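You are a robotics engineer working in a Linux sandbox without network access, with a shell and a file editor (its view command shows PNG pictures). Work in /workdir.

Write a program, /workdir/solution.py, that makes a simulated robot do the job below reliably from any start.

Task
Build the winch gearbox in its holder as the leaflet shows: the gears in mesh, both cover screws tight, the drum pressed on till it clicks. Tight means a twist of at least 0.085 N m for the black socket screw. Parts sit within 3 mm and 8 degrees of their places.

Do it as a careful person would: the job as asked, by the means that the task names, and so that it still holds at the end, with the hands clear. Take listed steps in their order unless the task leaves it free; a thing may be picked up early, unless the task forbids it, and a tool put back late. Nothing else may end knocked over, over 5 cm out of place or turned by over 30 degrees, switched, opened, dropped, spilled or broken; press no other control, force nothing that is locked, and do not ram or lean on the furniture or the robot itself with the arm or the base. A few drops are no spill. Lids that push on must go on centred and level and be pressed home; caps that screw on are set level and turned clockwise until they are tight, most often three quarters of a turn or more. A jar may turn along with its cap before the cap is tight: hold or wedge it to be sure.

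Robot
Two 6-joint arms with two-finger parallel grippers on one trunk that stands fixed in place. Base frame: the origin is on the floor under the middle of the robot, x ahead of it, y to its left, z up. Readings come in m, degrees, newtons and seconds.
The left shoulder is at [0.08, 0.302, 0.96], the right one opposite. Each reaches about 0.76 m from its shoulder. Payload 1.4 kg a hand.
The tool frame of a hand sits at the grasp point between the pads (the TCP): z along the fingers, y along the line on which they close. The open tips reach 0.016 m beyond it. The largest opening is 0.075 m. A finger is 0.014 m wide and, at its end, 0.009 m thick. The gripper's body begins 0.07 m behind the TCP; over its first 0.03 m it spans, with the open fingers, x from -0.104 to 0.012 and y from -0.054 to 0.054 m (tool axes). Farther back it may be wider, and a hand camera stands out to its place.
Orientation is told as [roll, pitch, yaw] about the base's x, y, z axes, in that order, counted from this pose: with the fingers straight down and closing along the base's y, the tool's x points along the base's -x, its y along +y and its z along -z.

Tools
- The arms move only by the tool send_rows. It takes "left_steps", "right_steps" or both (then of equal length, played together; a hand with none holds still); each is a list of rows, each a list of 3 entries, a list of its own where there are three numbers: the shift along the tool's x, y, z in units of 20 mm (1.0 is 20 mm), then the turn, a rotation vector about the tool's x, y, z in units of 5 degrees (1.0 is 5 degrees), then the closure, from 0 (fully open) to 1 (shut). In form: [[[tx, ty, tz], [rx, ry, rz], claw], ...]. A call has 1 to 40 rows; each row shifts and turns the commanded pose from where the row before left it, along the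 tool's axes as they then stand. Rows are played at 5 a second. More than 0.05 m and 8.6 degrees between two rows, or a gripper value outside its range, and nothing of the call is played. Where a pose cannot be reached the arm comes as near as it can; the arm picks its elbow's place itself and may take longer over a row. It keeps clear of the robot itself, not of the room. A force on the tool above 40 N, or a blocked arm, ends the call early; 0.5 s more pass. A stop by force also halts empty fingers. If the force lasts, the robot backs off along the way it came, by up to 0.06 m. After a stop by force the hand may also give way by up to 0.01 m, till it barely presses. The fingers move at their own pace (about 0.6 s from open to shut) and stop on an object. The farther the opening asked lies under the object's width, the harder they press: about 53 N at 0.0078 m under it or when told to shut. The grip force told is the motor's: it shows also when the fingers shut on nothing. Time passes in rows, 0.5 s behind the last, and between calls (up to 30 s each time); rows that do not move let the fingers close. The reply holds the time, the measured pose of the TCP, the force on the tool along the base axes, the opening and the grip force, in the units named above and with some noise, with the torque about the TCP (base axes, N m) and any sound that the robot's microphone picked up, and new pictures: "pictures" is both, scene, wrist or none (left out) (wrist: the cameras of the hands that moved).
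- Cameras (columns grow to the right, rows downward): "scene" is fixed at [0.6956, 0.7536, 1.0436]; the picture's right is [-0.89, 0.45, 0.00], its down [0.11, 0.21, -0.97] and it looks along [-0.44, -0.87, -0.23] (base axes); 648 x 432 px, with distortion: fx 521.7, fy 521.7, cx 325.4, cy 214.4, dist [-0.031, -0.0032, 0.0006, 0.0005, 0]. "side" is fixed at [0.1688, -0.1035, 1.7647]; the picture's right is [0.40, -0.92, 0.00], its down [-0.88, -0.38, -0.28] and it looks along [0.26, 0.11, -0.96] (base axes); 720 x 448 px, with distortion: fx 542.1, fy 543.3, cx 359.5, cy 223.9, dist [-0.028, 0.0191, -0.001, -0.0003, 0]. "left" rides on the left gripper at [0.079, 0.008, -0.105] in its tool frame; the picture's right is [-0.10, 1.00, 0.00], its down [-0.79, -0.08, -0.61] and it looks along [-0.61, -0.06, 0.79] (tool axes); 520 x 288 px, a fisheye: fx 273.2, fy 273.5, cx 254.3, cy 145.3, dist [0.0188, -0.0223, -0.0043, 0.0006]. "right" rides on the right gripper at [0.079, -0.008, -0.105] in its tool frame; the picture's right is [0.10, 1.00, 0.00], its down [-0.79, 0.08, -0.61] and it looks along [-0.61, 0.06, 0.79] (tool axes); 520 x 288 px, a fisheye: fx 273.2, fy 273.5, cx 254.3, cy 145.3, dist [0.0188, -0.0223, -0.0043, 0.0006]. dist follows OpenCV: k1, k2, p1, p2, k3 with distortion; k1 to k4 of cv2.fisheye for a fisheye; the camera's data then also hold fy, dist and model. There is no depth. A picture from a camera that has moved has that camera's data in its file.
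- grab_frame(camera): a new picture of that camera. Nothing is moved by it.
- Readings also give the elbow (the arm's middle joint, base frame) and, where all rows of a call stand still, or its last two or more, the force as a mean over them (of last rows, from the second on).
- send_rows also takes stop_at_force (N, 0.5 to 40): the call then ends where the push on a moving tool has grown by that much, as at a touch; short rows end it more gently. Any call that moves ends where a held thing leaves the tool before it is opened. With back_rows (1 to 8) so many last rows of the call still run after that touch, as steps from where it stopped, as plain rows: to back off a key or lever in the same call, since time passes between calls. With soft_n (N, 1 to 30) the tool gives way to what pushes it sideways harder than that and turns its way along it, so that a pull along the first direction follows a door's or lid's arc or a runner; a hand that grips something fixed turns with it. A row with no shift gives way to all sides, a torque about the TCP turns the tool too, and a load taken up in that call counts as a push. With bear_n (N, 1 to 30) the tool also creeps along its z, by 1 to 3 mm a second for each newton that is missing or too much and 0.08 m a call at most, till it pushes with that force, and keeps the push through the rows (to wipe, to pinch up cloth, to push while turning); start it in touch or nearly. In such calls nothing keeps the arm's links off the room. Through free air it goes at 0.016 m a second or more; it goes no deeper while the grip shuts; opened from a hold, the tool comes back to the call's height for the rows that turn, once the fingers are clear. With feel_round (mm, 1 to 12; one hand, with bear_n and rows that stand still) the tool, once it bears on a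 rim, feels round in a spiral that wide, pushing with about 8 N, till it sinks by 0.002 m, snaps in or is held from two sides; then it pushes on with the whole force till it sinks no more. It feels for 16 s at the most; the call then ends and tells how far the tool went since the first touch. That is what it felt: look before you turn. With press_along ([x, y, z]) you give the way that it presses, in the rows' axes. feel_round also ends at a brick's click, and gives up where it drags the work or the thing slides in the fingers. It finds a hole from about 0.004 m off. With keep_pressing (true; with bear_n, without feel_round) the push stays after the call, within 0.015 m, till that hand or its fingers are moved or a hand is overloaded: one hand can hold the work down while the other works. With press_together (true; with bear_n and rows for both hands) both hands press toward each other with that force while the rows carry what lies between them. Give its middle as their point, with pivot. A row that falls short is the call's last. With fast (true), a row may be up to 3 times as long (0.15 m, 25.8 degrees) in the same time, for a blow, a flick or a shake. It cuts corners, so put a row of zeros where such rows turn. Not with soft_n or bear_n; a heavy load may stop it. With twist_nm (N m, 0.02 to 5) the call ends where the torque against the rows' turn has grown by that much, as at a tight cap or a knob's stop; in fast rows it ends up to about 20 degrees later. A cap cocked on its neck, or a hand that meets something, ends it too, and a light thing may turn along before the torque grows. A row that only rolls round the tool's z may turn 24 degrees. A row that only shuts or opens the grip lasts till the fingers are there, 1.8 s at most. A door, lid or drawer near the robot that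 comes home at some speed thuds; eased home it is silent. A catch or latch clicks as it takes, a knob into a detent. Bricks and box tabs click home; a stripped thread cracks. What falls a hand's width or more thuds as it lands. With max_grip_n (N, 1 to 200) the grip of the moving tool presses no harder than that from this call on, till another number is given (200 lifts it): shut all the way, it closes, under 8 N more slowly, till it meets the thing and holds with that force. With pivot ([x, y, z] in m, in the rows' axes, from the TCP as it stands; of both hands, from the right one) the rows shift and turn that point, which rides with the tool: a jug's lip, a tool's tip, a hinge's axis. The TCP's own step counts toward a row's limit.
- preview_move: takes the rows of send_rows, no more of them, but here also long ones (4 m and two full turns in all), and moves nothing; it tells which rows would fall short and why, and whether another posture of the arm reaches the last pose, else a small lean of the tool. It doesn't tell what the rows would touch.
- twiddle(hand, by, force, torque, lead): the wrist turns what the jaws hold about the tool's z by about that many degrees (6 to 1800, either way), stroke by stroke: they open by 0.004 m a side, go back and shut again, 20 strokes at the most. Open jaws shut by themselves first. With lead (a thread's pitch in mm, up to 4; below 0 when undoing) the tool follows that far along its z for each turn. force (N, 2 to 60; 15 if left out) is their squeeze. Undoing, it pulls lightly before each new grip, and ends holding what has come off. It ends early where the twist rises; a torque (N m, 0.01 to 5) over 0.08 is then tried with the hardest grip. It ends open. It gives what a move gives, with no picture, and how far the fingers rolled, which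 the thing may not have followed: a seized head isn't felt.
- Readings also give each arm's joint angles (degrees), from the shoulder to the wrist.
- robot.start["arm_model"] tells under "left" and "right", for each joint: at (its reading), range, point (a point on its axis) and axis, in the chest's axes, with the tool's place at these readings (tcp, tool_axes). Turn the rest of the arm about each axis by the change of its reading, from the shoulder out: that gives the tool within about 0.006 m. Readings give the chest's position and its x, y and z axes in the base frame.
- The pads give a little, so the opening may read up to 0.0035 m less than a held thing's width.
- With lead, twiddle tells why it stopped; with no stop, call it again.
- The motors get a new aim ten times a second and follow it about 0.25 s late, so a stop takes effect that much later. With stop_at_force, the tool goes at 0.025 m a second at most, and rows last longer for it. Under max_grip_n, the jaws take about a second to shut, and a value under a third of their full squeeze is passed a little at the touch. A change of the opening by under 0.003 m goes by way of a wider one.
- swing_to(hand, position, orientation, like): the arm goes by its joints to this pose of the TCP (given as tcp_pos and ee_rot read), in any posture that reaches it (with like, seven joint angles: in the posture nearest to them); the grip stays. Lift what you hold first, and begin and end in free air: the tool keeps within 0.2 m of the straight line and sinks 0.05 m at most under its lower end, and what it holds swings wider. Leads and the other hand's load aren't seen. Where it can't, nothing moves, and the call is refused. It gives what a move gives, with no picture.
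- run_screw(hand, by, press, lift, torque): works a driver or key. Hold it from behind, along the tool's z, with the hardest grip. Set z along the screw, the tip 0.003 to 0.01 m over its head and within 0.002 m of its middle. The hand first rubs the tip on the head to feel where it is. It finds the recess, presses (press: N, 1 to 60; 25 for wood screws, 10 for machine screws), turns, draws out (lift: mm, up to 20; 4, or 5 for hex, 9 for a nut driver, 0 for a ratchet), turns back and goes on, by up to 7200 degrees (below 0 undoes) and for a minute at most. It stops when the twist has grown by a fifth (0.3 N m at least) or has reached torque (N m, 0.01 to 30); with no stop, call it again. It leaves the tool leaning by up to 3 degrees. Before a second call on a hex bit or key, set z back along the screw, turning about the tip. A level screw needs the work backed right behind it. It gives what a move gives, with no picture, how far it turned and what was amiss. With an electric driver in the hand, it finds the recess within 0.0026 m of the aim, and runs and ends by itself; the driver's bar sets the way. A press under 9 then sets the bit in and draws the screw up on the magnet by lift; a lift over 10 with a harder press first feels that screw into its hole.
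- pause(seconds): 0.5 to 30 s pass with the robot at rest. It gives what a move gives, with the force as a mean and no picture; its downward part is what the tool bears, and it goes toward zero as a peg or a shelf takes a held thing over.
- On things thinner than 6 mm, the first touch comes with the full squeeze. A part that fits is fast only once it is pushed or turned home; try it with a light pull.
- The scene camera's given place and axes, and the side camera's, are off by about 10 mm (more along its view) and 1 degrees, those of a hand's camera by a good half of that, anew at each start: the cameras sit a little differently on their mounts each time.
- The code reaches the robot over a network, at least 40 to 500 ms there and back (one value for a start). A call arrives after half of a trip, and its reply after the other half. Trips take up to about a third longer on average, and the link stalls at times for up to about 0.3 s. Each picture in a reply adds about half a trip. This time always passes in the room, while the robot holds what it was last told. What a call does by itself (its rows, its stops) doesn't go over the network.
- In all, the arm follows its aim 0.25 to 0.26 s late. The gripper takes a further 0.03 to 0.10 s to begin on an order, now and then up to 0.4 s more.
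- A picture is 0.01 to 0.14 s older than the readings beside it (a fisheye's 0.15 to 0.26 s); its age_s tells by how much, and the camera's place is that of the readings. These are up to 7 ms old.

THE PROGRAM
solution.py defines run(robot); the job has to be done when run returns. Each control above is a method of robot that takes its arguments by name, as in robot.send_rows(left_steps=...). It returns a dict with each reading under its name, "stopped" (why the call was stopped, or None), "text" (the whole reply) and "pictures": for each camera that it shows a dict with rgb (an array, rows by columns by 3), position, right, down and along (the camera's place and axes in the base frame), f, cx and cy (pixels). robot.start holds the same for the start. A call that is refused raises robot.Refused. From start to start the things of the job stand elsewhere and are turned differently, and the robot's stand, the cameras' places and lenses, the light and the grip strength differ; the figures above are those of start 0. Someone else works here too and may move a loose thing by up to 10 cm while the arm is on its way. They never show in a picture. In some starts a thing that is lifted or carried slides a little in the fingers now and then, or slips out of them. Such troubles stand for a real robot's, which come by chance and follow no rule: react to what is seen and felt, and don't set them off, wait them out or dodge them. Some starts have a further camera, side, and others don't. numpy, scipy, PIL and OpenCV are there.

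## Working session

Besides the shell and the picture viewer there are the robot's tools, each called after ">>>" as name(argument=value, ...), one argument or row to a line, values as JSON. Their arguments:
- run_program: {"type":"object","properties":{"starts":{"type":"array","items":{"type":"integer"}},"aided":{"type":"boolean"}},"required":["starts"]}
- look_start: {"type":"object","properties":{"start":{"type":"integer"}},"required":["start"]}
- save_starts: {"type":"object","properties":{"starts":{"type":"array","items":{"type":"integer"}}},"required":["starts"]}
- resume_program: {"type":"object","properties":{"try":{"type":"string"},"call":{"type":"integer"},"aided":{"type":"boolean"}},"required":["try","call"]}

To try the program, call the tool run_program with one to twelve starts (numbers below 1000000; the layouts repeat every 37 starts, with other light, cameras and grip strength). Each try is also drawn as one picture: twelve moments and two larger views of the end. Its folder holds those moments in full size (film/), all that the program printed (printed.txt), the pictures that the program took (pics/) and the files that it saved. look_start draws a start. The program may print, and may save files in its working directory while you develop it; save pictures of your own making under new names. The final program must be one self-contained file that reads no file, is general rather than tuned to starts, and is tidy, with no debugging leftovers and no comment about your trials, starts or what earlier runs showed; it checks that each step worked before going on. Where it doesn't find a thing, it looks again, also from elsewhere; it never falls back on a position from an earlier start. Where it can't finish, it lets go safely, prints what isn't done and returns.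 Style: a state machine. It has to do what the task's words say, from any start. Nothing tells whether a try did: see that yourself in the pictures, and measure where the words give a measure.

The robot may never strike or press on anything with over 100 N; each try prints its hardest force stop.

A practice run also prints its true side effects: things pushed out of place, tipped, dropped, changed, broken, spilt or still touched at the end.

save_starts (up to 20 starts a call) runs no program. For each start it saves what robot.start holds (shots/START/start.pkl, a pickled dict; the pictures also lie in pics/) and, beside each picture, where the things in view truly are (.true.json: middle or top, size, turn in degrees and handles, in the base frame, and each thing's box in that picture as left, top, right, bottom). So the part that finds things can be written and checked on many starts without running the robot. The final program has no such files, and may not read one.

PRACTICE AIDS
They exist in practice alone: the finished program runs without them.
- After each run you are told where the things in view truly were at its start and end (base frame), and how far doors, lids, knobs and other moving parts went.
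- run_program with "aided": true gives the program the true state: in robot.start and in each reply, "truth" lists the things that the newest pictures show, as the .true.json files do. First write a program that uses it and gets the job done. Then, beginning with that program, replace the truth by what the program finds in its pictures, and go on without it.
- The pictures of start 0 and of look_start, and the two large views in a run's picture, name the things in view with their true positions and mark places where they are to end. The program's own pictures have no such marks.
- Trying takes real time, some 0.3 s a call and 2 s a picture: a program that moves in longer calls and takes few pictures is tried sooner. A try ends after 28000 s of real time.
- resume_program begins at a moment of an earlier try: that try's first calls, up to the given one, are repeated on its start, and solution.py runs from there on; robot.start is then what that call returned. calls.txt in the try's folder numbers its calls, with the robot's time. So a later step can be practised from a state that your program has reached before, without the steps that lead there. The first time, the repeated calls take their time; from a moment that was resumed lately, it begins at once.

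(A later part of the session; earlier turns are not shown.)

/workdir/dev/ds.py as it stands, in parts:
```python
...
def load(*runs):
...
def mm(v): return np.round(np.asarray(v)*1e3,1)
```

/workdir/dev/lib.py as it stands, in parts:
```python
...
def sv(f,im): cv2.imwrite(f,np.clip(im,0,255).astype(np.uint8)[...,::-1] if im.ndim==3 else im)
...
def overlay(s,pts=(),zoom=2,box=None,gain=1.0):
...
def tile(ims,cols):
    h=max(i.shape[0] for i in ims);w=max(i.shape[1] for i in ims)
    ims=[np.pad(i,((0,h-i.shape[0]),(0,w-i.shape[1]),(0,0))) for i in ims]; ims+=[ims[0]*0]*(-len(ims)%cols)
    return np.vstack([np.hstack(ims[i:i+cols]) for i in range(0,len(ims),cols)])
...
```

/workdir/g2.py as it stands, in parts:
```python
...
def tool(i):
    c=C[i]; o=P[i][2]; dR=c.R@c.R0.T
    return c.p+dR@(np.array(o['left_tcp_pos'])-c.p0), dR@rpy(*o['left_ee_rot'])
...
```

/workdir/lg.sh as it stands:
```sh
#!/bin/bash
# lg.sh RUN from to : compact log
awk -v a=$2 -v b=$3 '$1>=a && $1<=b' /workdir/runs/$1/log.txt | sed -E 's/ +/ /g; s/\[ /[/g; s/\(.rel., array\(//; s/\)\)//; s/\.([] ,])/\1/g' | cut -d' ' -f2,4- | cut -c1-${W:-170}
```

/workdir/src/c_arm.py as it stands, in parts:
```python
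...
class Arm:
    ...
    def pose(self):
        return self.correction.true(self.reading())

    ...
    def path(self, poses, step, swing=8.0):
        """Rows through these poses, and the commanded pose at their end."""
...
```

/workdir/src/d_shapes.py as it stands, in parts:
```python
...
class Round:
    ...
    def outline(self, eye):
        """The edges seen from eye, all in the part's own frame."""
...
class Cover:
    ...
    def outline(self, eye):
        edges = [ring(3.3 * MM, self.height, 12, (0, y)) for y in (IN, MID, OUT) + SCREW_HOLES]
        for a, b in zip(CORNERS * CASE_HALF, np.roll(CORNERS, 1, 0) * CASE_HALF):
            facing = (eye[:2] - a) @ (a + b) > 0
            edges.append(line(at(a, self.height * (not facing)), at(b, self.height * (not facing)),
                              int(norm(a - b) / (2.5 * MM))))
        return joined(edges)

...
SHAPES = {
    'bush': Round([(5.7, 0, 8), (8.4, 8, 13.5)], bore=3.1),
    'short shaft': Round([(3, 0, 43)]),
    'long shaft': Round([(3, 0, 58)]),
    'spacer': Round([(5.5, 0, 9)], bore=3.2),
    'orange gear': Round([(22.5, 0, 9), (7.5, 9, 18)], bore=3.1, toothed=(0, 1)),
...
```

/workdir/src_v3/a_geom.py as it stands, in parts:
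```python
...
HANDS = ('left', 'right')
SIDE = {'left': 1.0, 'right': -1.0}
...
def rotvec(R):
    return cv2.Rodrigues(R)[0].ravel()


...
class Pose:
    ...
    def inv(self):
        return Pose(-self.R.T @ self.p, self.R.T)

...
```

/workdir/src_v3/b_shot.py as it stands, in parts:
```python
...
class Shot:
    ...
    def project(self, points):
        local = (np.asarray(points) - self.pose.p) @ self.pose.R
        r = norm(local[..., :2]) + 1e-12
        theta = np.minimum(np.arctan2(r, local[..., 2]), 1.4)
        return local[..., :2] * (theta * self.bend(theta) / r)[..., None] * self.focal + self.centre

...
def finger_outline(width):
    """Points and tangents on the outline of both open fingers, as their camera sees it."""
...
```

```bash
cd /workdir; pkill -f "seq 1 100"; sed -n 1,9p /tmp/top.log; echo; sed -n 91,108p /tmp/top.log; ls runs/033_start42 | head -20
```

```text
17:00:41
%Cpu(s):  0.4 us,  0.2 sy,  0.0 ni, 99.4 id,  0.0 wa,  0.0 hi,  0.0 si,  0.0 st 
MiB Mem :   3987.3 total,   3323.1 free,    335.1 used,    550.2 buff/cache     
 1121 root      20   0   19028  13332   5544 S   0.9   0.3   0:17.49 python3.13
    1 root      10 -10   65596  13064   9976 S   0.2   0.3   0:09.18 process_a+
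 2516 root      20   0       0      0      0 I   0.1   0.0   0:01.10 kdamond.0
 2341 root      20   0       0      0      0 I   0.0   0.0   0:00.05 kworker/0+
 2997 agent     20   0    8452   5724   3452 R   0.0   0.1   0:00.01 top
    2 root      20   0       0      0      0 S   0.0   0.0   0:00.00 kthreadd

17:10:43
%Cpu(s):  6.2 us,  0.9 sy,  0.0 ni, 92.7 id,  0.0 wa,  0.0 hi,  0.1 si,  0.2 st 
MiB Mem :   3987.3 total,   3011.3 free,    677.6 used,    521.6 buff/cache     
 3039 agent     20   0  409268  99800  39832 S   7.0   2.4   0:28.64 python3.13
 3043 agent     20   0  424648 114724  39328 S   2.5   2.8   0:50.46 python3.13
 1121 root      20   0   19028  13332   5544 S   1.1   0.3   0:23.90 python3.13
    1 root      10 -10   70360  16728   9976 S   0.6   0.4   0:12.31 process_a+
 3029 agent     20   0  456452 146776  39708 S   0.5   3.6   0:56.56 python3.13
 2516 root      20   0       0      0      0 I   0.5   0.0   0:03.35 kdamond.0
17:11:44
%Cpu(s):  2.8 us,  1.0 sy,  0.0 ni, 94.2 id,  0.0 wa,  0.0 hi,  0.1 si,  1.8 st 
MiB Mem :   3987.3 total,   3048.6 free,    672.6 used,    489.4 buff/cache     
 3043 agent     20   0  424648 114724  39328 S   2.3   2.8   0:55.07 python3.13
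 1121 root      20   0   19028  13332   5544 S   1.3   0.3   0:24.65 python3.13
 3035 agent     20   0  412596 102936  39772 S   0.7   2.5   0:38.17 python3.13
    1 root      10 -10   70856  17172   9976 S   0.6   0.4   0:12.67 process_a+
 2516 root      20   0       0      0      0 I   0.5   0.0   0:03.65 kdamond.0
 3029 agent     20   0  456452 146776  39708 S   0.5   3.6   0:57.00 python3.13
calls.txt
film
film.png
log.pkl
log.txt
log00593.pkl
my_0037_0.png
my_0039_1.png
my_0088_2.png
my_0090_3.png
my_0092_4.png
my_0177_5.png
my_0179_6.png
my_0217_7.png
my_0220_8.png
my_0222_9.png
my_0235_10.png
my_0394_11.png
my_0528_12.png
my_0550_13.png
```

```bash
cd /workdir; grep -n "== choose\|TROUBLE\|SKIP" runs/033_start42/log.txt | head -20 | cut -c1-100; W=190 ./lg.sh 033_start42 30 125
```

```text
22:  34   83.9 == choose bush
88:  88  231.9 == choose bush
179: 171  452.6 !! TROUBLE the bush does not go in
187: 174  466.2 == choose bush
242: 217  571.5 == choose bush
272: 235  611.1 == choose short shaft
321: 282  733.0 !! TROUBLE the short shaft does not go in
364: 321  827.0 !! TROUBLE the short shaft does not go in
407: 360  920.6 !! TROUBLE the short shaft does not go in
449: 394 1000.6 == choose short shaft
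498: 440 1118.6 !! TROUBLE the short shaft does not go in
541: 479 1216.7 !! TROUBLE the short shaft does not go in
584: 518 1314.6 !! TROUBLE the short shaft does not go in
602: 528 1336.5 == choose long shaft
632: 550 1387.8 == choose spacer
658: 564 1421.8 == choose orange gear
686: 580 1464.7 == choose pinion
698: 586 1479.0 !! TROUBLE the fingers stand 0 mm apart on the pinion
714: 597 1510.2 == choose pinion
736: 613 1564.3 == choose pinion
31 travel move 19 [399.2 -201.6 869.9] F [4 -0 -0] w 75.10 
33 travel move 9 [300.4 -249.1 879.7] F [3 0 -0] w 75.10 
34 case [400.3 0.1 740 ] 0.00 block [579.5 135.7 740 ] cover [570 -136 750] long shaft [579 153 748] short shaft [576 221 748] short shaft [578 187 748] drum [446 -131 740] bush [314 292 740
34 == choose bush
34 plan bush [313.9 292.5 740 ] left (0, 0, 0) 31.00 goal [400.3 38.1 748 ] -84 step 8.26 tilt 0
34 == approach bush
35 travel move 15 [241.2 -430.4 948 ] F [1 -0 -1] w 75.10 
36 travel move 13 [314.8 290.9 780.7] F [-2 -0 1] w 30.90 
37 see_thing [313.4 293.2 740 ] d [0 0 0 -0.9 0.1 -0 ] share 0.48 ([0.293, 0.293, 0.747], 0, 148.0)
37 likeness 0.72
37 == grip bush
38 descend move 4 [315.8 292 772.8] F [-0 -1 2] w 30.90 
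39 see_thing [314.3 292.9 740 ] d [0 0 0 0.2 -0.4 0 ] share 0.50 ([0.293, 0.293, 0.747], 0, 148.0)
39 likeness 0.72
40 descend move 3 [315.2 292.4 764.1] F [-0 0 2] w 30.90 
41 close_on set_opening 2 [315.1 292.3 763.8] F [-0 -0 2] w 15.50 
41 == carry bush
42 travel move 24 [0.2, 0.5, 31 ] F [-0 1 1] w 15.50 
43 see_case [400.2 0.1 740 ] d [-0 0 -0 -0.1 -0 -0 ] share 0.72 
44 carry move 5 [-0.2, -0.3, 21.1] F [0 0 1] w 15.50 
44 == thread bush
45 hop move 4 [-0.6, 0.8, 23.4] F [2 -2 -3] w 15.50 
46 thread sink touch 15 [-0.3, 0.5, 11.4] F [0 -0 1] w 15.50 STOP 
47 thread sink touch 7 [-0.5, 0.4, 11.3] F [2 -2 3] w 15.50 STOP 
48 twist_in sink touch 7 [-0.3, 0.5, 11.4] F [-0 -1 2] w 15.50 STOP 
49 twist_in sink touch 7 [-0.4, 0.5, 11.2] F [0 -0 2] w 15.50 STOP 
50 hop move 6 [0.3, 0.4, 22.2] F [-0 0 -1] w 15.50 
51 thread sink touch 14 [0.3, 0.7, 11.3] F [1 0 2] w 15.50 STOP 
52 thread sink touch 7 [0.2, 0.5, 11.2] F [1 -2 3] w 15.50 STOP 
53 twist_in sink touch 7 [0.1, 0.4, 11.2] F [1 -1 2] w 15.50 STOP 
54 twist_in sink touch 7 [0.2, 0.5, 11.2] F [2 -2 3] w 15.50 STOP 
55 hop move 6 [0.7, -0.6, 22.4] F [-1 0 -2] w 15.50 
56 thread sink touch 14 [0.8, -0 , 14.9] F [-2 2 1] w 15.50 STOP 
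57 twist_in wiggle 8 [1.3, 1.1, 13.4] F [-4 3 6] w 15.50 
58 twist_in wiggle 8 [0.3, 1.2, 10.8] F [-2 4 3] w 15.50 
59 twist_in sink touch 6 [0.3, 1 , 11.3] F [3 -3 2] w 15.50 STOP 
60 twist_in sink touch 7 [0.4, 0.8, 11.4] F [1 -1 0] w 15.50 STOP 
61 hop move 6 [-0.3, -0.8, 21.8] F [-1 1 -1] w 15.50 
62 thread sink touch 14 [0.8, -2.1, 16.6] F [-3 3 1] w 15.50 STOP 
63 twist_in wiggle 8 [0 , -0.5, 15 ] F [-5 3 6] w 15.50 
64 twist_in wiggle 8 [-0.5, 0.6, 13.8] F [-3 3 6] w 15.50 
65 hop move 7 [-1.4, -1 , 22.4] F [0 -0 -2] w 15.50 
66 thread sink touch 14 [-0.2, -0.9, 15.9] F [2 -2 2] w 15.50 STOP 
67 twist_in wiggle 8 [0.1, 0.2, 13.6] F [-5 4 5] w 15.50 
68 twist_in wiggle 8 [-1 , 1 , 10.8] F [-3 4 1] w 15.50 
69 twist_in sink touch 6 [-0.9, 1.1, 11.2] F [1 1 1] w 15.50 STOP 
70 twist_in sink touch 7 [-0.6, 0.4, 11.1] F [3 -2 2] w 15.50 STOP 
71 hop move 6 [-1.3, 0 , 22.7] F [4 -4 -2] w 15.50 
72 thread sink touch 15 [-1.3, 0.7, 14.3] F [-1 0 3] w 15.50 STOP 
73 twist_in wiggle 8 [-0.6, 1.7, 10.6] F [-2 3 1] w 15.50 
74 twist_in sink touch 6 [-0.4, 1.7, 11 ] F [3 -3 3] w 15.50 STOP 
75 twist_in sink touch 7 [-0.7, 1.3, 10.9] F [3 -4 3] w 15.50 STOP 
76 hop move 6 [0.1, 0.6, 22 ] F [-0 -0 -2] w 15.50 
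77 thread sink touch 14 [-0.1, 0.9, 11.2] F [-0 -1 3] w 15.50 STOP 
78 thread sink touch 7 [-0.1, 0.7, 11.1] F [-2 1 1] w 15.50 STOP 
79 twist_in sink touch 7 [-0.7, 0.4, 11.4] F [-3 2 1] w 15.50 STOP 
80 twist_in sink touch 7 [-0.7, 0.3, 11.1] F [2 -2 2] w 15.50 STOP 
81 hop move 6 [-0.3, 1 , 22.5] F [3 -4 -1] w 15.50 
82 thread sink touch 14 [0 , 1.6, 11 ] F [-1 0 1] w 15.50 STOP 
83 thread sink touch 7 [-0.2, 1.4, 10.9] F [3 -1 3] w 15.50 STOP 
84 twist_in sink touch 7 [-0.2, 1.3, 10.9] F [0 -0 3] w 15.50 STOP 
85 twist_in sink touch 7 [-0.5, 1.4, 9.6] F [-1 -0 14] w 15.50 
85 == seat bush
86 let_go set_opening 2 [3.3, 1.4, 9.9] F [1 -0 14] w 23.50 
86 == inspect bush
87 rise shift 8 [401 40.1 792.9] F [0 -0 -0] w 23.40 
88 see_case [400.4 0.4 740 ] d [-0 -0 -0.1 0.2 0.3 0 ] share 0.70 
88 inspect [400.6 38 748.1] d [-0.1 0.6 -0 0.4 -0.1 0.1] share 0.33 ([0.381, 0.038, 0.755], 0, 65.0)
88 likeness 0.08
88 == choose bush
88 plan bush [420.4 124 740 ] left (-24, 0, 0) 31.00 goal [400.3 -21.6 748 ] 36 step 8.83 tilt 0
88 == approach bush
89 travel move 21 [421.6 124.6 779.7] F [1 -0 2] w 30.60 
90 see_thing [421.1 123.1 740 ] d [0 0 0 -0.7 -0.2 -0 ] share 0.68 ([0.401, 0.123, 0.747], 0, -151.0)
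90 likeness 0.95
90 == grip bush
91 descend move 3 [422.3 123.8 771.8] F [-0 -0 2] w 30.60 
92 see_thing [421.1 123.1 740 ] d [0 0 0 -0.5 -0.1 0 ] share 0.55 ([0.401, 0.123, 0.747], 0, -151.0)
92 likeness 0.93
93 descend move 3 [422.1 122.8 763.6] F [-0 -1 2] w 30.60 
94 close_on set_opening 2 [422.6 122.2 763.2] F [-3 2 1] w 15.50 
94 == carry bush
95 travel move 19 [0.2, 0.2, 31.5] F [-2 2 1] w 15.50 
96 see_case [400.5 0.3 740 ] d [0 -0 0.1 0.1 -0.1 0 ] share 0.76 
97 carry move 6 [-1 , -0.2, 18.5] F [2 -2 -0] w 15.50 
97 == thread bush
98 hop move 4 [0.1, -0.3, 24.2] F [2 -1 -1] w 15.50 
99 thread sink touch 15 [0.3, -1.3, 15.7] F [1 -1 3] w 15.50 STOP 
100 twist_in wiggle 8 [-0.4, -2.2, 14.7] F [-3 2 4] w 15.50 
101 twist_in wiggle 8 [-1.2, -4.1, 14.3] F [4 -1 10] w 15.50 
102 hop move 8 [-0.2, 0.2, 22.5] F [4 -3 -2] w 15.50 
103 thread sink touch 14 [-0.3, -0.6, 15.7] F [-3 2 0] w 15.50 STOP 
104 twist_in wiggle 8 [-0.8, -2.6, 15.1] F [4 -2 5] w 15.50 
105 twist_in wiggle 8 [-1 , -3.5, 14.5] F [0 0 8] w 15.50 
106 hop move 8 [0.3, 0.1, 23.2] F [4 -2 -2] w 15.50 
107 thread sink touch 15 [0.5, -0.6, 15.9] F [3 -2 1] w 15.50 STOP 
108 twist_in wiggle 8 [-0.2, -1.9, 15.2] F [4 -2 7] w 15.50 
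109 twist_in wiggle 8 [-0.3, -3.4, 14.7] F [4 -2 8] w 15.50 
110 hop move 8 [-0.2, 0.2, 22.9] F [3 -2 -1] w 15.50 
111 thread sink touch 15 [0.7, -0.9, 15.6] F [-4 3 1] w 15.50 STOP 
112 twist_in wiggle 8 [0.5, -2.4, 15.1] F [3 -2 7] w 15.50 
113 twist_in wiggle 8 [0.1, -3.3, 14.7] F [3 -2 8] w 15.50 
114 hop move 8 [0.5, 0.3, 23.3] F [4 -4 -1] w 15.50 
115 thread sink touch 15 [1.1, 0.1, 15.8] F [-1 -0 2] w 15.50 STOP 
116 twist_in wiggle 8 [-0.3, -1.6, 14.7] F [-1 1 7] w 15.50 
117 twist_in wiggle 8 [-0.9, -2 , 14.7] F [4 -2 9] w 15.50 
118 hop move 7 [-0.4, 0.8, 22.9] F [4 -3 -2] w 15.50 
119 thread sink touch 15 [0 , -0.2, 15.9] F [4 -1 3] w 15.50 STOP 
120 twist_in wiggle 8 [-0.4, -0.8, 14.2] F [4 -2 7] w 15.50 
121 twist_in wiggle 8 [-1.6, -1.1, 13.4] F [3 -1 8] w 15.50 
122 hop move 7 [0.5, 0.3, 22.4] F [4 -2 -1] w 15.50 
123 thread sink touch 14 [0.4, -0.6, 15.5] F [1 -0 1] w 15.50 STOP 
124 twist_in wiggle 8 [-0.2, -0.7, 14.1] F [4 -3 6] w 15.50 
125 twist_in wiggle 8 [-1.8, -1.3, 13.5] F [4 -1 8] w 15.50 
```

```bash
cd /workdir; W=150 ./lg.sh 033_start42 160 235 | grep -v "hop move\|likeness"
```

```text
160 thread sink touch 15 [0.3, 0.3, 15.7] F [3 -3 2] w 15.50 STOP 
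161 twist_in wiggle 8 [-0.3, 0.7, 12.2] F [4 -4 2] w 15.50 
162 twist_in sink touch 7 [-1.1, -0.5, 12.1] F [4 -4 2] w 15.50 STOP 
163 twist_in sink touch 7 [-1.1, -0.1, 11.9] F [2 -2 3] w 15.50 STOP 
165 thread sink touch 14 [0.3, 0.3, 15.6] F [-0 1 1] w 15.50 STOP 
166 twist_in wiggle 8 [-0.6, -0.7, 14.1] F [4 -3 4] w 15.50 
167 twist_in wiggle 8 [-1.4, -1.1, 13.5] F [3 -1 7] w 15.50 
169 thread sink touch 16 [0.1, -1.3, 15.6] F [0 1 1] w 15.50 STOP 
170 twist_in wiggle 8 [-1.7, -1.4, 14 ] F [3 -3 6] w 15.50 
171 twist_in wiggle 8 [-2 , -1.3, 13.6] F [1 -0 8] w 15.50 
171 !! TROUBLE the bush does not go in
171 == recover bush
171 == put_aside bush
171 == carry bush
172 travel move 36 [337.7 -21.7 756.3] F [0 -1 1] w 15.50 
172 == set_down bush
173 set_down sink touch 15 [336.9 -22.3 741.9] F [2 -2 2] w 15.50 STOP 
174 let_go set_opening 2 [336.7 -21 741.2] F [0 -0 1] w 24.30 
174 == choose bush
174 plan bush [336.8 -22.3 740 ] right (96, 0, 0) 31.00 goal [400.5 -21.7 748 ] 60 step 10.09 tilt 0
174 == approach bush
175 travel move 24 [241.4 430.9 947.1] F [-2 -1 -1] w 24.30 
176 travel move 19 [340.7 -23.7 778.6] F [0 -0 2] w 31.50 
177 see_thing [337.4 -21.8 740 ] d [0 0 0 0.1 -0.1 -0 ] share 0.68 ([0.317, -0.022, 0.747], 0, 145.0)
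177 == grip bush
178 descend move 4 [340.3 -23.2 771.3] F [-0 -1 1] w 31.50 
179 see_thing [337.7 -21.6 740 ] d [0 0 0 0 -0.2 -0 ] share 0.59 ([0.317, -0.022, 0.747], 0, 145.0)
180 descend move 4 [339.6 -21.6 764.9] F [-1 -1 1] w 31.50 
181 close_on set_opening 2 [339.5 -21.8 763.4] F [2 2 1] w 15.10 
181 == carry bush
182 travel move 10 [0.1, 0.5, 30.4] F [-0 0 0] w 15.10 
183 see_case [400.3 -0.3 740 ] d [0 -0 0 -0.2 -0.7 0 ] share 0.82 
184 carry move 5 [-0.2, -0.9, 20.2] F [-0 1 0] w 15.10 
184 == thread bush
186 thread sink touch 15 [-0.6, -0.1, 13.5] F [-0 -0 2] w 15.10 STOP 
187 thread sink touch 8 [-0.6, -0.4, 13.3] F [-1 0 2] w 15.10 STOP 
188 twist_in wiggle 8 [-2.2, -0.6, 12.7] F [-3 -2 7] w 15.10 
189 twist_in wiggle 8 [-2.1, -0.9, 12.2] F [2 2 13] w 15.10 
190 twist_in sink touch 7 [-1.8, -0.9, 13 ] F [-2 -2 3] w 15.10 STOP 
191 twist_in sink touch 8 [-1.7, -0.9, 13.2] F [-3 -3 1] w 15.10 STOP 
193 thread sink touch 15 [0.8, 0.4, 13.5] F [-2 -1 0] w 15.10 STOP 
194 thread sink touch 8 [0.4, 0.7, 13.2] F [-2 -1 2] w 15.10 STOP 
195 twist_in wiggle 8 [-0.2, -0.3, 12.2] F [-1 -0 8] w 15.10 
196 twist_in sink touch 7 [0 , -0.4, 13.4] F [-3 -2 2] w 15.10 STOP 
197 twist_in sink touch 8 [0.3, -0.5, 13.5] F [-3 -3 1] w 15.10 STOP 
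199 thread sink touch 14 [1 , -0.2, 13.7] F [0 0 3] w 15.10 STOP 
200 thread sink touch 8 [1.2, -0.5, 13.5] F [1 0 3] w 15.10 STOP 
201 twist_in wiggle 8 [-0.2, -0.2, 12.4] F [-3 -2 7] w 15.10 
202 twist_in sink touch 8 [0.1, 0 , 13.5] F [-2 -2 0] w 15.10 STOP 
203 twist_in sink touch 8 [0.4, -0.2, 13.5] F [-0 -0 2] w 15.10 STOP 
205 thread sink touch 13 [-0.1, -1.2, 14.6] F [-0 -0 2] w 15.10 STOP 
206 twist_in wiggle 8 [-1.1, -2.6, 13.9] F [4 3 9] w 15.10 
207 twist_in wiggle 8 [-1.4, -4.7, 13.5] F [0 2 9] w 15.10 
209 thread sink touch 15 [0.7, -0.3, 14.9] F [2 1 2] w 15.10 STOP 
210 twist_in wiggle 8 [-0.4, -1.9, 14 ] F [3 4 9] w 15.10 
211 twist_in wiggle 8 [-2 , -2.9, 13.4] F [-2 -3 9] w 15.10 
213 thread sink touch 15 [0.5, 0.8, 14.6] F [-4 -3 0] w 15.10 STOP 
214 twist_in wiggle 8 [-0.6, 1.3, 9 ] F [-2 -4 -0] w 15.10 
214 == seat bush
215 let_go set_opening 2 [-0.1, 1.6, 9.1] F [0 0 -0] w 24.30 
215 == inspect bush
216 rise shift 8 [400.4 -20.2 801.3] F [1 -0 -1] w 24.30 
217 see_case [400.7 -0.4 740 ] d [0 -0 -0.2 0.4 -0 0 ] share 0.84 
217 inspect [400.7 -22.1 748.2] d [0.3 0 -0 0.4 0.2 0.2] share 0.65 ([0.381, -0.022, 0.755], 0, 167.0)
217 == choose bush
217 plan bush [462.8 188.4 740 ] left (-12, 0, 0) 31.00 goal [400.8 7.6 748 ] -60 step 10.28 tilt 0
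217 == approach bush
218 travel move 18 [241.2 -432.1 948.9] F [-2 1 -1] w 24.30 
219 travel move 15 [466.2 188.7 778 ] F [-4 2 1] w 31.40 
220 see_thing [463.6 189.4 740 ] d [0 0 0 -0.6 -0.2 -0 ] share 0.66 ([0.444, 0.189, 0.747], 0, 160.0)
220 == grip bush
221 descend move 3 [465.1 190.5 770.2] F [-2 -0 1] w 31.40 
222 see_thing [463.7 189.3 740 ] d [0 0 0 -0.6 0.1 -0 ] share 0.61 ([0.444, 0.189, 0.747], 0, 160.0)
223 descend move 2 [465.5 189.1 764.4] F [3 -1 -0] w 31.40 
224 close_on set_opening 2 [465.2 189.2 764.1] F [1 -1 2] w 15.30 
224 == carry bush
225 travel move 18 [0.5, -0.7, 30.8] F [0 -0 1] w 15.30 
226 see_case [400.8 -0.4 740 ] d [-0 -0 0.1 0 -0 -0 ] share 0.71 
227 carry move 5 [-0.3, 0.2, 19.5] F [1 -1 1] w 15.30 
227 == thread bush
229 thread sink touch 14 [0.4, -0.5, 15.5] F [1 -1 1] w 15.30 STOP 
230 twist_in wiggle 8 [0.7, 0.4, 11.1] F [-4 4 1] w 15.30 
231 twist_in sink touch 7 [0.5, 0.5, 11.2] F [-1 1 1] w 15.30 STOP 
232 twist_in sink touch 7 [0.2, 1.1, 9.5] F [-0 1 11] w 15.30 
232 == seat bush
233 let_go set_opening 2 [1.7, 1.7, 9.6] F [-0 1 11] w 24.40 
233 == inspect bush
234 rise shift 8 [402.6 7.4 793.7] F [1 -0 -2] w 24.50 
235 see_case [400.8 0.3 740 ] d [-0 -0 0.1 0 0.7 -0 ] share 0.62 
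235 inspect [401.2 8.2 747.3] d [-0.6 0 0 0.5 0.6 -0.7] share 0.60 ([0.381, 0.009, 0.755], 0, 115.0)
235 == choose short shaft
235 plan short shaft [576.2 220.7 748 ] left (96, 0, 0) 20.00 goal [400.7 38.3 747.5] -96 step 8.04 tilt 0
235 == approach short shaft
```

```bash
cd /workdir; W=170 ./lg.sh 033_start41 34 175 | grep -v "hop move\|likeness" | head -150
```

```text
34 case [420.3 0.1 740 ] -0.04 block [518.9 89.8 740 ] cover [603 -111 750] long shaft [518 107 748] short shaft [513 175 748] short shaft [516 141 748] drum [343 -115 74
34 == choose bush
34 plan bush [488.6 225 740 ] left (12, 0, 0) 31.00 goal [420.3 38.1 748 ] -84 step 8.04 tilt 0
34 == approach bush
35 travel move 15 [240.5 -430.5 949.2] F [-0 0 -2] w 74.90 
36 travel move 17 [492 223.4 792.9] F [-0 0 1] w 30.80 
37 see_thing [489.7 226.2 740 ] d [0 0 0 0.1 0.1 -0 ] share 0.62 ([0.5, 0.226, 0.747], 0, 59.0)
37 == grip bush
38 descend move 6 [488.9 225.1 771.8] F [-5 -0 2] w 30.80 
39 see_thing [489.5 226.3 740 ] d [0 0 0 -0.6 0 0 ] share 0.51 ([0.5, 0.226, 0.747], 0, 59.0)
40 descend move 3 [489.8 224.4 765.5] F [0 0 1] w 30.80 
41 close_on set_opening 2 [488.6 224.6 764 ] F [0 -0 1] w 15.50 
41 == carry bush
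42 travel move 30 [-0.3, 1.1, 29.8] F [1 -0 1] w 15.50 
43 see_case [420 0.2 740 ] d [-0 0 -0.2 -0.2 0.1 0 ] share 0.67 
44 carry move 6 [1.1, 1.3, 19.7] F [0 -1 1] w 15.50 
44 == thread bush
46 thread sink touch 14 [-0.2, 0.3, 14.5] F [-0 2 2] w 15.50 STOP 
47 twist_in wiggle 8 [0.6, 1.3, 13.7] F [-3 3 5] w 15.50 
48 twist_in wiggle 8 [1 , 2.5, 12.4] F [-0 0 6] w 15.50 
49 twist_in sink touch 7 [1.4, 3.3, 13.1] F [0 1 3] w 15.50 STOP 
50 twist_in sink touch 8 [1.4, 3.7, 13.1] F [2 -3 4] w 15.50 STOP 
52 thread sink touch 15 [0.9, 0.1, 14.5] F [0 0 2] w 15.50 STOP 
53 twist_in wiggle 8 [1.3, 1.1, 13.6] F [-3 3 4] w 15.50 
54 twist_in wiggle 8 [1.5, 2.3, 13.4] F [2 -2 8] w 15.50 
56 thread sink touch 16 [-0.2, -0.1, 14.6] F [-0 -1 1] w 15.50 STOP 
57 twist_in wiggle 8 [0.9, 1 , 13.1] F [-4 3 6] w 15.50 
58 twist_in wiggle 8 [0.9, 2 , 12.9] F [-2 2 7] w 15.50 
60 thread sink touch 14 [0.8, -0.9, 14.5] F [1 1 2] w 15.50 STOP 
61 twist_in wiggle 8 [1.1, 0.5, 13.8] F [-4 4 3] w 15.50 
62 twist_in wiggle 8 [1.3, 2.2, 13.2] F [2 -3 10] w 15.50 
64 thread sink touch 15 [-0.6, 2.9, 14.7] F [-3 2 0] w 15.50 STOP 
65 twist_in wiggle 8 [1.6, 3.3, 13.2] F [-4 4 6] w 15.50 
66 twist_in wiggle 8 [1.1, 3.2, 8.3] F [-3 3 -0] w 15.50 
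66 == seat bush
67 let_go set_opening 2 [1.3, 3.4, 8.5] F [-0 -0 0] w 24.60 
67 == inspect bush
68 rise shift 8 [420.5 41.8 799.6] F [-0 -0 -2] w 24.60 
69 see_case [419.6 -0.2 740 ] d [0 -0 0.2 -0.4 -0.5 -0 ] share 0.62 
69 inspect [419.9 37.9 748.7] d [0.3 -0.4 0 -0.3 -0.3 0.7] share 0.24 ([0.429, 0.037, 0.755], 0, -38.0)
69 == feel bush
70 rise shift 1 [420.3 40.4 800 ] F [1 0 -1] w 24.60 
71 feel set_opening 2 [419.2 40.5 800.7] F [3 -3 -1] w 0.20 
72 travel move 6 [421.2 36.5 790.5] F [0 1 2] w 0.20 
73 feel touch 13 [420.3 36.8 777.4] F [-3 2 2] w 0.20 STOP 
74 rise shift 2 [419.8 37.3 779.4] F [-2 2 -0] w 0.20 
74 == choose bush
74 plan bush [596.3 183.8 740 ] left (-12, 25, 0) 31.00 goal [419.6 -22.2 748 ] -12 step 8.05 tilt 25
74 == approach bush
75 travel move 28 [591.6 183.6 781.5] F [2 -0 1] w 30.90 
76 see_thing [597.6 184 740 ] d [0 0 0 0.9 -0.3 0 ] share 0.60 ([0.607, 0.184, 0.747], 0, -150.0)
76 == grip bush
77 descend move 3 [592.8 184.4 773.3] F [1 0 2] w 30.90 
78 see_thing [597.5 184 740 ] d [0 0 0 1.2 -0.4 0 ] share 0.62 ([0.607, 0.184, 0.747], 0, -150.0)
79 descend move 3 [592.8 185 765.8] F [5 -2 -1] w 30.90 
80 close_on set_opening 2 [593.7 185.3 766.1] F [-3 1 1] w 15.20 
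80 == carry bush
81 travel move 20 [0.1, 0.5, 30 ] F [-0 0 2] w 15.20 
82 see_case [419.8 -0.4 740 ] d [0 -0 0 0.2 -0.1 0 ] share 0.71 
83 carry move 6 [1.1, -0.4, 19.3] F [3 -2 -0] w 15.20 
83 == thread bush
85 thread sink touch 15 [0.3, -0.2, 14.2] F [2 -3 4] w 15.20 STOP 
86 twist_in wiggle 8 [0.2, -1.4, 13.4] F [-0 0 6] w 15.20 
87 twist_in wiggle 8 [1.1, -0.3, 12.5] F [-3 4 9] w 15.20 
89 thread sink touch 14 [0.9, 0.8, 7.7] F [-4 2 1] w 15.20 STOP 
89 == seat bush
90 let_go set_opening 2 [0.8, 0.5, 8 ] F [-0 -0 0] w 24.30 
90 == inspect bush
91 rise shift 8 [417.3 -21 802.3] F [3 -3 -2] w 24.30 
92 see_case [420.6 -0.4 740 ] d [-0 -0 -0.1 0.8 0 0 ] share 0.64 
92 inspect [420.3 -22.3 748.9] d [-0.2 0.7 -0 0.5 0 0.9] share 0.62 ([0.431, -0.022, 0.755], 0, -150.0)
92 == choose bush
92 plan bush [610.9 -12.6 740 ] right (60, 47, 0) 31.00 goal [425 139 740] 45 ASIDE 3.38 tilt 47
92 == approach bush
93 travel move 20 [239.5 428.9 947.7] F [-1 -0 -1] w 24.30 
94 travel move 25 [611.1 -27.8 808.5] F [-2 -1 3] w 30.60 
95 see_thing [612.4 -11.1 740 ] d [0 0 0 1.5 2.8 0 ] share 0.59 ([0.622, -0.011, 0.747], 0, -15.0)
95 == grip bush
96 descend move 10 [607.9 -21.6 771.6] F [-4 -2 3] w 30.60 
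97 see_thing [607.2 -21.6 740 ] d [0 0 0 0.4 0.8 0 ] share 0.17 ([0.622, -0.011, 0.747], 0, -15.0)
98 descend move 5 [602.4 -30.7 763.1] F [2 1 -0] w 30.60 
99 close_on set_opening 2 [604.2 -30 764.4] F [-5 -1 2] w 0.00 
99 !! TROUBLE the fingers stand 0 mm apart on the bush
99 == recover bush
100 recover set_opening 2 [604.3 -29.8 764.8] F [-1 0 -0] w 31.20 
100 == search bush
101 travel move 20 [424.3 -159.5 876.7] F [2 1 -0] w 74.50 
103 travel move 12 [457.4 -134.8 879.6] F [0 0 -0] w 74.50 
105 travel move 32 [466.6 -128.1 879.8] F [-1 -0 -1] w 74.50 
106 found bush [609.5 -7.7 746.8] 0 0 ([0.621, -0.007, 0.747], 0, -17.0) examine
106 == examine bush
107 travel move 40 [532 -86.6 797.5] F [3 0 -1] w 74.50 
110 travel move 46 [528.2 -81.7 807.9] F [-7 -3 -1] w 74.50 
111 see_thing [611 -7.1 740 ] d [0 0 0 1.1 0.5 -0 ] share 0.63 ([0.621, -0.007, 0.747], 0, -17.0)
111 see_thing [610.8 -7 740 ] d [0 0 0 0.3 1.5 0 ] share 0.50 ([0.621, -0.007, 0.747], 0, -17.0)
111 found bush [610.8 -7 746.8] 0 0 ([0.621, -0.007, 0.747], 0, -17.0) choose
111 == choose bush
111 plan bush [610.8 -7 740 ] right (60, 47, 0) 31.00 goal [425 139 740] 45 ASIDE 2.87 tilt 47
111 == approach bush
112 travel move 22 [603.8 -16.6 819.9] F [1 1 1] w 30.50 
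113 see_thing [610.8 -6.8 740 ] d [0 0 0 1 1.9 0 ] share 0.59 ([0.621, -0.007, 0.747], 0, -17.0)
113 == grip bush
114 descend move 12 [607.3 -16 772.6] F [-8 -3 2] w 30.50 
115 see_thing [608 -12.9 740 ] d [0 0 0 0.2 0.2 0 ] share 0.25 ([0.621, -0.007, 0.747], 0, -17.0)
116 descend move 4 [600.9 -21.7 764.7] F [-7 -2 2] w 30.50 
117 close_on set_opening 2 [602.1 -21.8 764.2] F [2 1 1] w 0.10 
117 !! TROUBLE the fingers stand 0 mm apart on the bush
117 == recover bush
118 recover set_opening 2 [602.6 -21 765.2] F [-5 -2 1] w 31.00 
118 == search bush
119 travel move 20 [423.3 -155 877.1] F [-0 -0 -0] w 75.00 
121 travel move 18 [457.2 -129.7 879 ] F [-1 -0 -0] w 75.00 
123 travel move 32 [467.6 -119.6 880.4] F [-6 -4 -1] w 75.00 
124 found bush [607.2 -2.6 746.8] 0 0 ([0.62, -0.002, 0.747], 0, -17.0) examine
124 == examine bush
125 travel move 40 [529.2 -84.3 797.2] F [-1 -0 -1] w 75.00 
128 travel move 46 [526.2 -79 806.5] F [-1 -0 1] w 75.00 
129 see_thing [610.6 -1.7 740 ] d [0 0 0 1.1 0.5 -0 ] share 0.71 ([0.62, -0.002, 0.747], 0, -17.0)
129 see_thing [610.3 -1.6 740 ] d [0 0 0 0 1.4 0 ] share 0.58 ([0.62, -0.002, 0.747], 0, -17.0)
129 found bush [610.3 -1.6 746.8] 0 0 ([0.62, -0.002, 0.747], 0, -17.0) choose
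129 == choose bush
129 plan bush [610.3 -1.6 740 ] left (-78, 50, 0) 31.00 goal [425 139 740] -18 ASIDE 2.61 tilt 50
129 == approach bush
130 travel move 24 [242 -430.4 947.8] F [-2 1 -1] w 75.00 
131 travel move 26 [608.2 11.6 818.7] F [-7 2 1] w 31.50 
132 see_thing [610.6 -1.3 740 ] d [0 0 0 0.5 -4.5 0 ] share 0.71 ([0.62, -0.002, 0.747], 0, -17.0)
132 == grip bush
133 descend move 12 [607 9.8 772 ] F [-8 3 2] w 31.50 
134 see_thing [609.7 4.5 740 ] d [0 0 0 0.3 -0.1 0 ] share 0.25 ([0.62, -0.002, 0.747], 0, -17.0)
135 descend move 4 [607.2 14.9 764.3] F [5 -2 -2] w 31.50 
136 close_on set_opening 2 [608.4 13.9 765.5] F [-6 1 1] w 0.10 
136 !! TROUBLE the fingers stand 0 mm apart on the bush
136 == recover bush
137 recover set_opening 2 [606.5 14.6 761.8] F [-1 0 -0] w 31.00 
137 == search bush
138 travel move 21 [435.2 144.7 876.7] F [3 -2 0] w 75.00 
140 travel move 18 [473.8 112.8 879.5] F [-0 -0 -0] w 75.00 
142 travel move 32 [463.5 120.9 879.3] F [3 -1 0] w 75.00 
143 found bush [609.7 4.5 746.8] 0 0 ([0.642, -0.041, 0.748], 90, 65.0) survey
143 == survey bush
144 travel move 12 [309.4 59.8 879.8] F [4 -3 0] w 75.00 
146 travel move 8 [416.3 87.9 871.9] F [-3 2 0] w 75.00 
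148 travel move 9 [547.8 111.8 881.5] F [-6 2 -1] w 75.00 
150 travel move 14 [541.9 256 880.1] F [-5 1 -1] w 75.00 
152 travel move 16 [502.6 318.6 872.7] F [1 -0 -0] w 75.00 
154 travel move 18 [416.7 199.9 869.3] F [5 0 -0] w 75.00 
156 travel move 9 [317.4 249 880.1] F [4 -0 -1] w 75.00 
158 travel move 15 [241.4 429.6 949.3] F [0 0 -1] w 75.00 
159 travel move 21 [312.1 -61.1 882.3] F [-3 -2 -0] w 75.00 
161 travel move 8 [407.3 -101.2 873.5] F [-5 -3 0] w 75.00 
```

```bash
cd /workdir; cat dev/replay.py dev/ds.py dev/lib.py; for r in 42 41 46 50; do python3 dev/replay.py 033_start$r 2>&1 | tail -2 & done; wait
```

```text
import sys,os,pickle,numpy as np
run=sys.argv[1]; d=f'/workdir/runs/{run}'
import glob; LOG=[]
for name in sorted(glob.glob(d+'/log*.pkl')):
    f=open(name,'rb')
    while True:
        try: LOG.append(pickle.load(f))
        except EOFError: break
os.makedirs('/tmp/rp_'+run,exist_ok=True); os.chdir('/tmp/rp_'+run)
G={'__name__':'sol'}; exec(compile(open(d+'/solution.py').read(),'sol','exec'),G)
class R:
    class Refused(Exception): pass
    start=LOG[0][2]; i=0
    def __getattr__(s,n):
        def f(**k):
            s.i+=1; assert LOG[s.i][0]==n,(s.i,n); return LOG[s.i][2]
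        return f
G['previews']=lambda r:None
r=R(); out=[]; look=G['Arm'].look; P=lambda p: p and (p.p.copy(),p.R.copy())
def lk(self,picture=None):
    s=look(self,picture); J=G['JOB']; who=[sys._getframe(i).f_code.co_name for i in (1,2,3)]
    if picture is None:
        pl=J.plan
        out.append(dict(n=r.i,who=who,hand=self.hand,rgb=s.rgb.astype(np.uint8),focal=s.focal,centre=s.centre,dist=s.dist,pose=P(s.pose),tool=P(s.tool),hidden=np.packbits(s.hidden),located=s.located,width=self.width,
            truth=LOG[r.i][2].get('truth'),kind=J.thing and J.thing.kind,thing=J.thing and P(J.thing.pose),held=P(J.held),case=P(J.bench.case),step=pl and pl.step and tuple(pl.step),level=sys._getframe(1).f_locals.get('level')))
    return s
fa=G['Bench'].find_again; finds=[]
def fa2(self,shots,lost):
    T=lambda ts:[(t.kind,P(t.pose)) for t in ts if t is not lost]
    finds.append(dict(n=r.i,count=len(shots),kind=lost.kind,was=P(lost.pose),loose=T(self.loose),fitted=T(self.fitted),case=P(self.case),block=P(self.block),rest=P(self.rest),ground=self.ground,mat=self.mat,bare=self.bare))
    return fa(self,shots,lost)
G['Bench'].find_again=fa2
G['Arm'].look=lk; G['show']=lambda *a,**k:None
G['run'](r); pickle.dump(dict(shots=out,finds=finds,truth0=LOG[0][2].get('truth')),open(f'/workdir/v/ds_{run}.pkl','wb')); print(run,len(out),r.i,len(LOG))
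from lib import *
NAMES={'bush':'bush','short shaft':'short steel','long shaft':'long steel','spacer':'spacer','orange gear':'orange','pinion':'pinion','blue gear':'blue','cover':'gearbox cover','screw':'socket screw','drum':'drum','case':'gearbox case'}
def load(*runs):
    out=[]
    for run in runs:
        D=pickle.load(open(f'/workdir/v/ds_{run}.pkl','rb')); S=[]
        for d in D['shots']:
            s=Shot.__new__(Shot); s.__dict__=dict(d); s.rgb=d['rgb'].astype(np.float32); s.hidden=np.unpackbits(d['hidden']).reshape(288,520)>0; s.mat_colour=np.array([62.,104,92]); s.run=run
            for k in ('pose','tool','thing','held','case'): setattr(s,k,d[k] and Pose(*d[k]))
            s.step=d['step'] and Step(*d['step']); S.append(s)
        c0=[np.array(t['centre'])-s.case.p for s in S for t in s.truth or [] if 'gearbox case' in t['name'] and s.case]
        shift=at(np.mean(c0[:12],0),0)
        for s in S: s.shift=shift
        out+=S
    return out
def true_of(s,kind,near):
    c=[t for t in s.truth or [] if NAMES[kind] in t['name']]
    if not c: return None
    t=min(c,key=lambda t:norm(np.array(t['centre'])-s.shift-near))
    return np.array(t['centre'])-s.shift-UP*(SHAPES[kind].height/2), t['tilt']
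def mm(v): return np.round(np.asarray(v)*1e3,1)
import glob,pickle,sys
_src=''.join(open(f).read() for f in sorted(glob.glob('/workdir/src/*.py')))
exec(compile(_src,'src','exec'))
np.set_printoptions(precision=4,suppress=True,linewidth=200)
def sv(f,im): cv2.imwrite(f,np.clip(im,0,255).astype(np.uint8)[...,::-1] if im.ndim==3 else im)
class Fake: pass
def replay(*fs):
    """shots of experiment logs"""
    arms=None; out=[]
    for f in fs:
        L=pickle.load(open(f,'rb'))
        if arms is None:
            r=Fake(); r.start=L[0][2]; arms={h:Arm(r,h) for h in HANDS}
            for h in HANDS:
                pics=[];w=.075
                for n,k,o in L:
                    w=o.get(h+'_gripper_width',w)
                    if h in o.get('pictures',{}) and w>.074: pics.append(o['pictures'][h])
                arms[h].mount=camera_on_tool(pics[:4],arms[h].nominal,.0751)
        for i,(n,k,o) in enumerate(L):
            for h in HANDS:
                if h+'_tcp_pos' in o: arms[h].reply=o
                if h in o.get('pictures',{}):
                    a=arms[h]; pr=a.correction.true(camera_pose(o['pictures'][h])@a.nominal.inv())
                    s=a.look(o['pictures'][h]); s.hand=h; s.err=s.tool.minus(pr); s.name=f'{f[5:8]}:{i}'; out.append(s)
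    return arms,out
def overlay(s,pts=(),zoom=2,box=None,gain=1.0):
    im=np.clip((s.rgb/255)**(0.75)*255*gain,0,255)
    if box is None: box=(0,0,520,288)
    x0,y0,x1,y1=[int(v) for v in box]
    im=cv2.warpAffine(im,np.array([[zoom,0,-x0*zoom],[0,zoom,-y0*zoom]],float),(int((x1-x0)*zoom),int((y1-y0)*zoom)),flags=cv2.INTER_CUBIC)
    im=np.ascontiguousarray(np.clip(im,0,255).astype(np.uint8))
    for P,col in pts:
        P=np.asarray(P); uv=s.project(P) if P.shape[-1]==3 else P
        for q in (uv.reshape(-1,2)-[x0,y0])*zoom: cv2.circle(im,(int(round(q[0])),int(round(q[1]))),1,col,-1)
    return im
def tile(ims,cols):
    h=max(i.shape[0] for i in ims);w=max(i.shape[1] for i in ims)
    ims=[np.pad(i,((0,h-i.shape[0]),(0,w-i.shape[1]),(0,0))) for i in ims]; ims+=[ims[0]*0]*(-len(ims)%cols)
    return np.vstack([np.hstack(ims[i:i+cols]) for i in range(0,len(ims),cols)])
def load_shots(f):
    out=[]
    for d in pickle.load(open(f,'rb')):
        s=Shot.__new__(Shot); s.__dict__=d; out.append(s)
    return out
def ortho(s,c,half,z,res=0.2e-3,gain=1.):
    """picture laid on the level z, x up, y left"""
    xs=c[0]+np.arange(half[0],-half[0],-res); ys=c[1]+np.arange(half[1],-half[1],-res)
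    P=np.stack(np.broadcast_arrays(xs[:,None],ys[None],z),-1)
    return np.clip((np.clip(sample(s.rgb,s.project(P)),0,255)/255)**.75*255*gain,0,255).astype(np.uint8)
def readlog(run):
    L=[]
    for name in sorted(glob.glob(f'/workdir/runs/{run}/log*.pkl')):
        f=open(name,'rb')
        while True:
            try: L.append(pickle.load(f))
            except EOFError: break
    return L
def text(o): return ' | '.join(l for l in o['text'].split('\n') if not any(k in l for k in ('left_','right_','chest')))
thread: the spacer does not go in
033_start50 74 480 481

033_start42 83 746 747
not done: the drum
033_start41 47 679 680
not done: the drum
033_start46 101 887 888
```

```bash
cd /workdir; cat > /tmp/t1.py <<'E'
import sys; sys.path.insert(0,'/workdir/dev')
from ds import *
ims=[]
for r in (42,41,50,46):
    S=load(f'033_start{r}')
    for h in HANDS:
        s=[s for s in S if s.hand==h][0]; m=s.tool.inv()@s.pose
        print(r,h,mm(m.p-[.079,.008*SIDE[h],-.105]),np.degrees(rotvec(m.R)).round(2), mm(s.shift))
    s=[s for s in S if s.hand=='left' and 'carry' in s.who][0]
    pts=s.tool@finger_outline(s.width)[0]
    hp=s.tool@s.held; o=hp@SHAPES['bush'].outline(hp.inv()@s.pose.p)[0]
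    c=s.project(hp.p)
    ims.append(overlay(s,[(pts,(0,255,255)),(o,(255,255,0))],5,(c[0]-45,c[1]-50,c[0]+45,c[1]+40),1.4))
    s=[s for s in S if s.hand=='left' and 'grip' in s.who][0]
    pts=s.tool@finger_outline(s.width)[0]
    hp=s.thing; o=hp@SHAPES['bush'].outline(hp.inv()@s.pose.p)[0]
    c=s.project(hp.p)
    ims.append(overlay(s,[(pts,(0,255,255)),(o,(255,255,0))],5,(c[0]-45,c[1]-50,c[0]+45,c[1]+40),1.4))
sv('/workdir/v/a.png',tile(ims[::2]+ims[1::2],4))
E
python3 /tmp/t1.py
```

```text
42 left [10.  -1.6 -9.6] [-29.11 -31.61  91.65] [-20.5  -0.1   0. ]
42 right [ 1.3 -2.3 -2. ] [-30.03 -27.3   80.63] [-20.5  -0.1   0. ]
41 left [ 3.4  1.1 -6.1] [-28.21 -31.03  92.1 ] [9.6 0.3 0. ]
41 right [ 5.   3.9 -6.8] [-30.68 -27.41  80.94] [9.6 0.3 0. ]
50 left [-7.9  1.5  5.9] [-28.28 -31.22  91.31] [ 9.5 -0.1  0. ]
50 right [ 3.  -3.2  7.2] [-31.12 -27.88  80.82] [ 9.5 -0.1  0. ]
46 left [-0.1 -0.8  2.2] [-28.04 -31.39  91.57] [10.1  0.2  0. ]
46 right [0.2 3.4 0.9] [-30.83 -27.84  80.92] [10.1  0.2  0. ]
```

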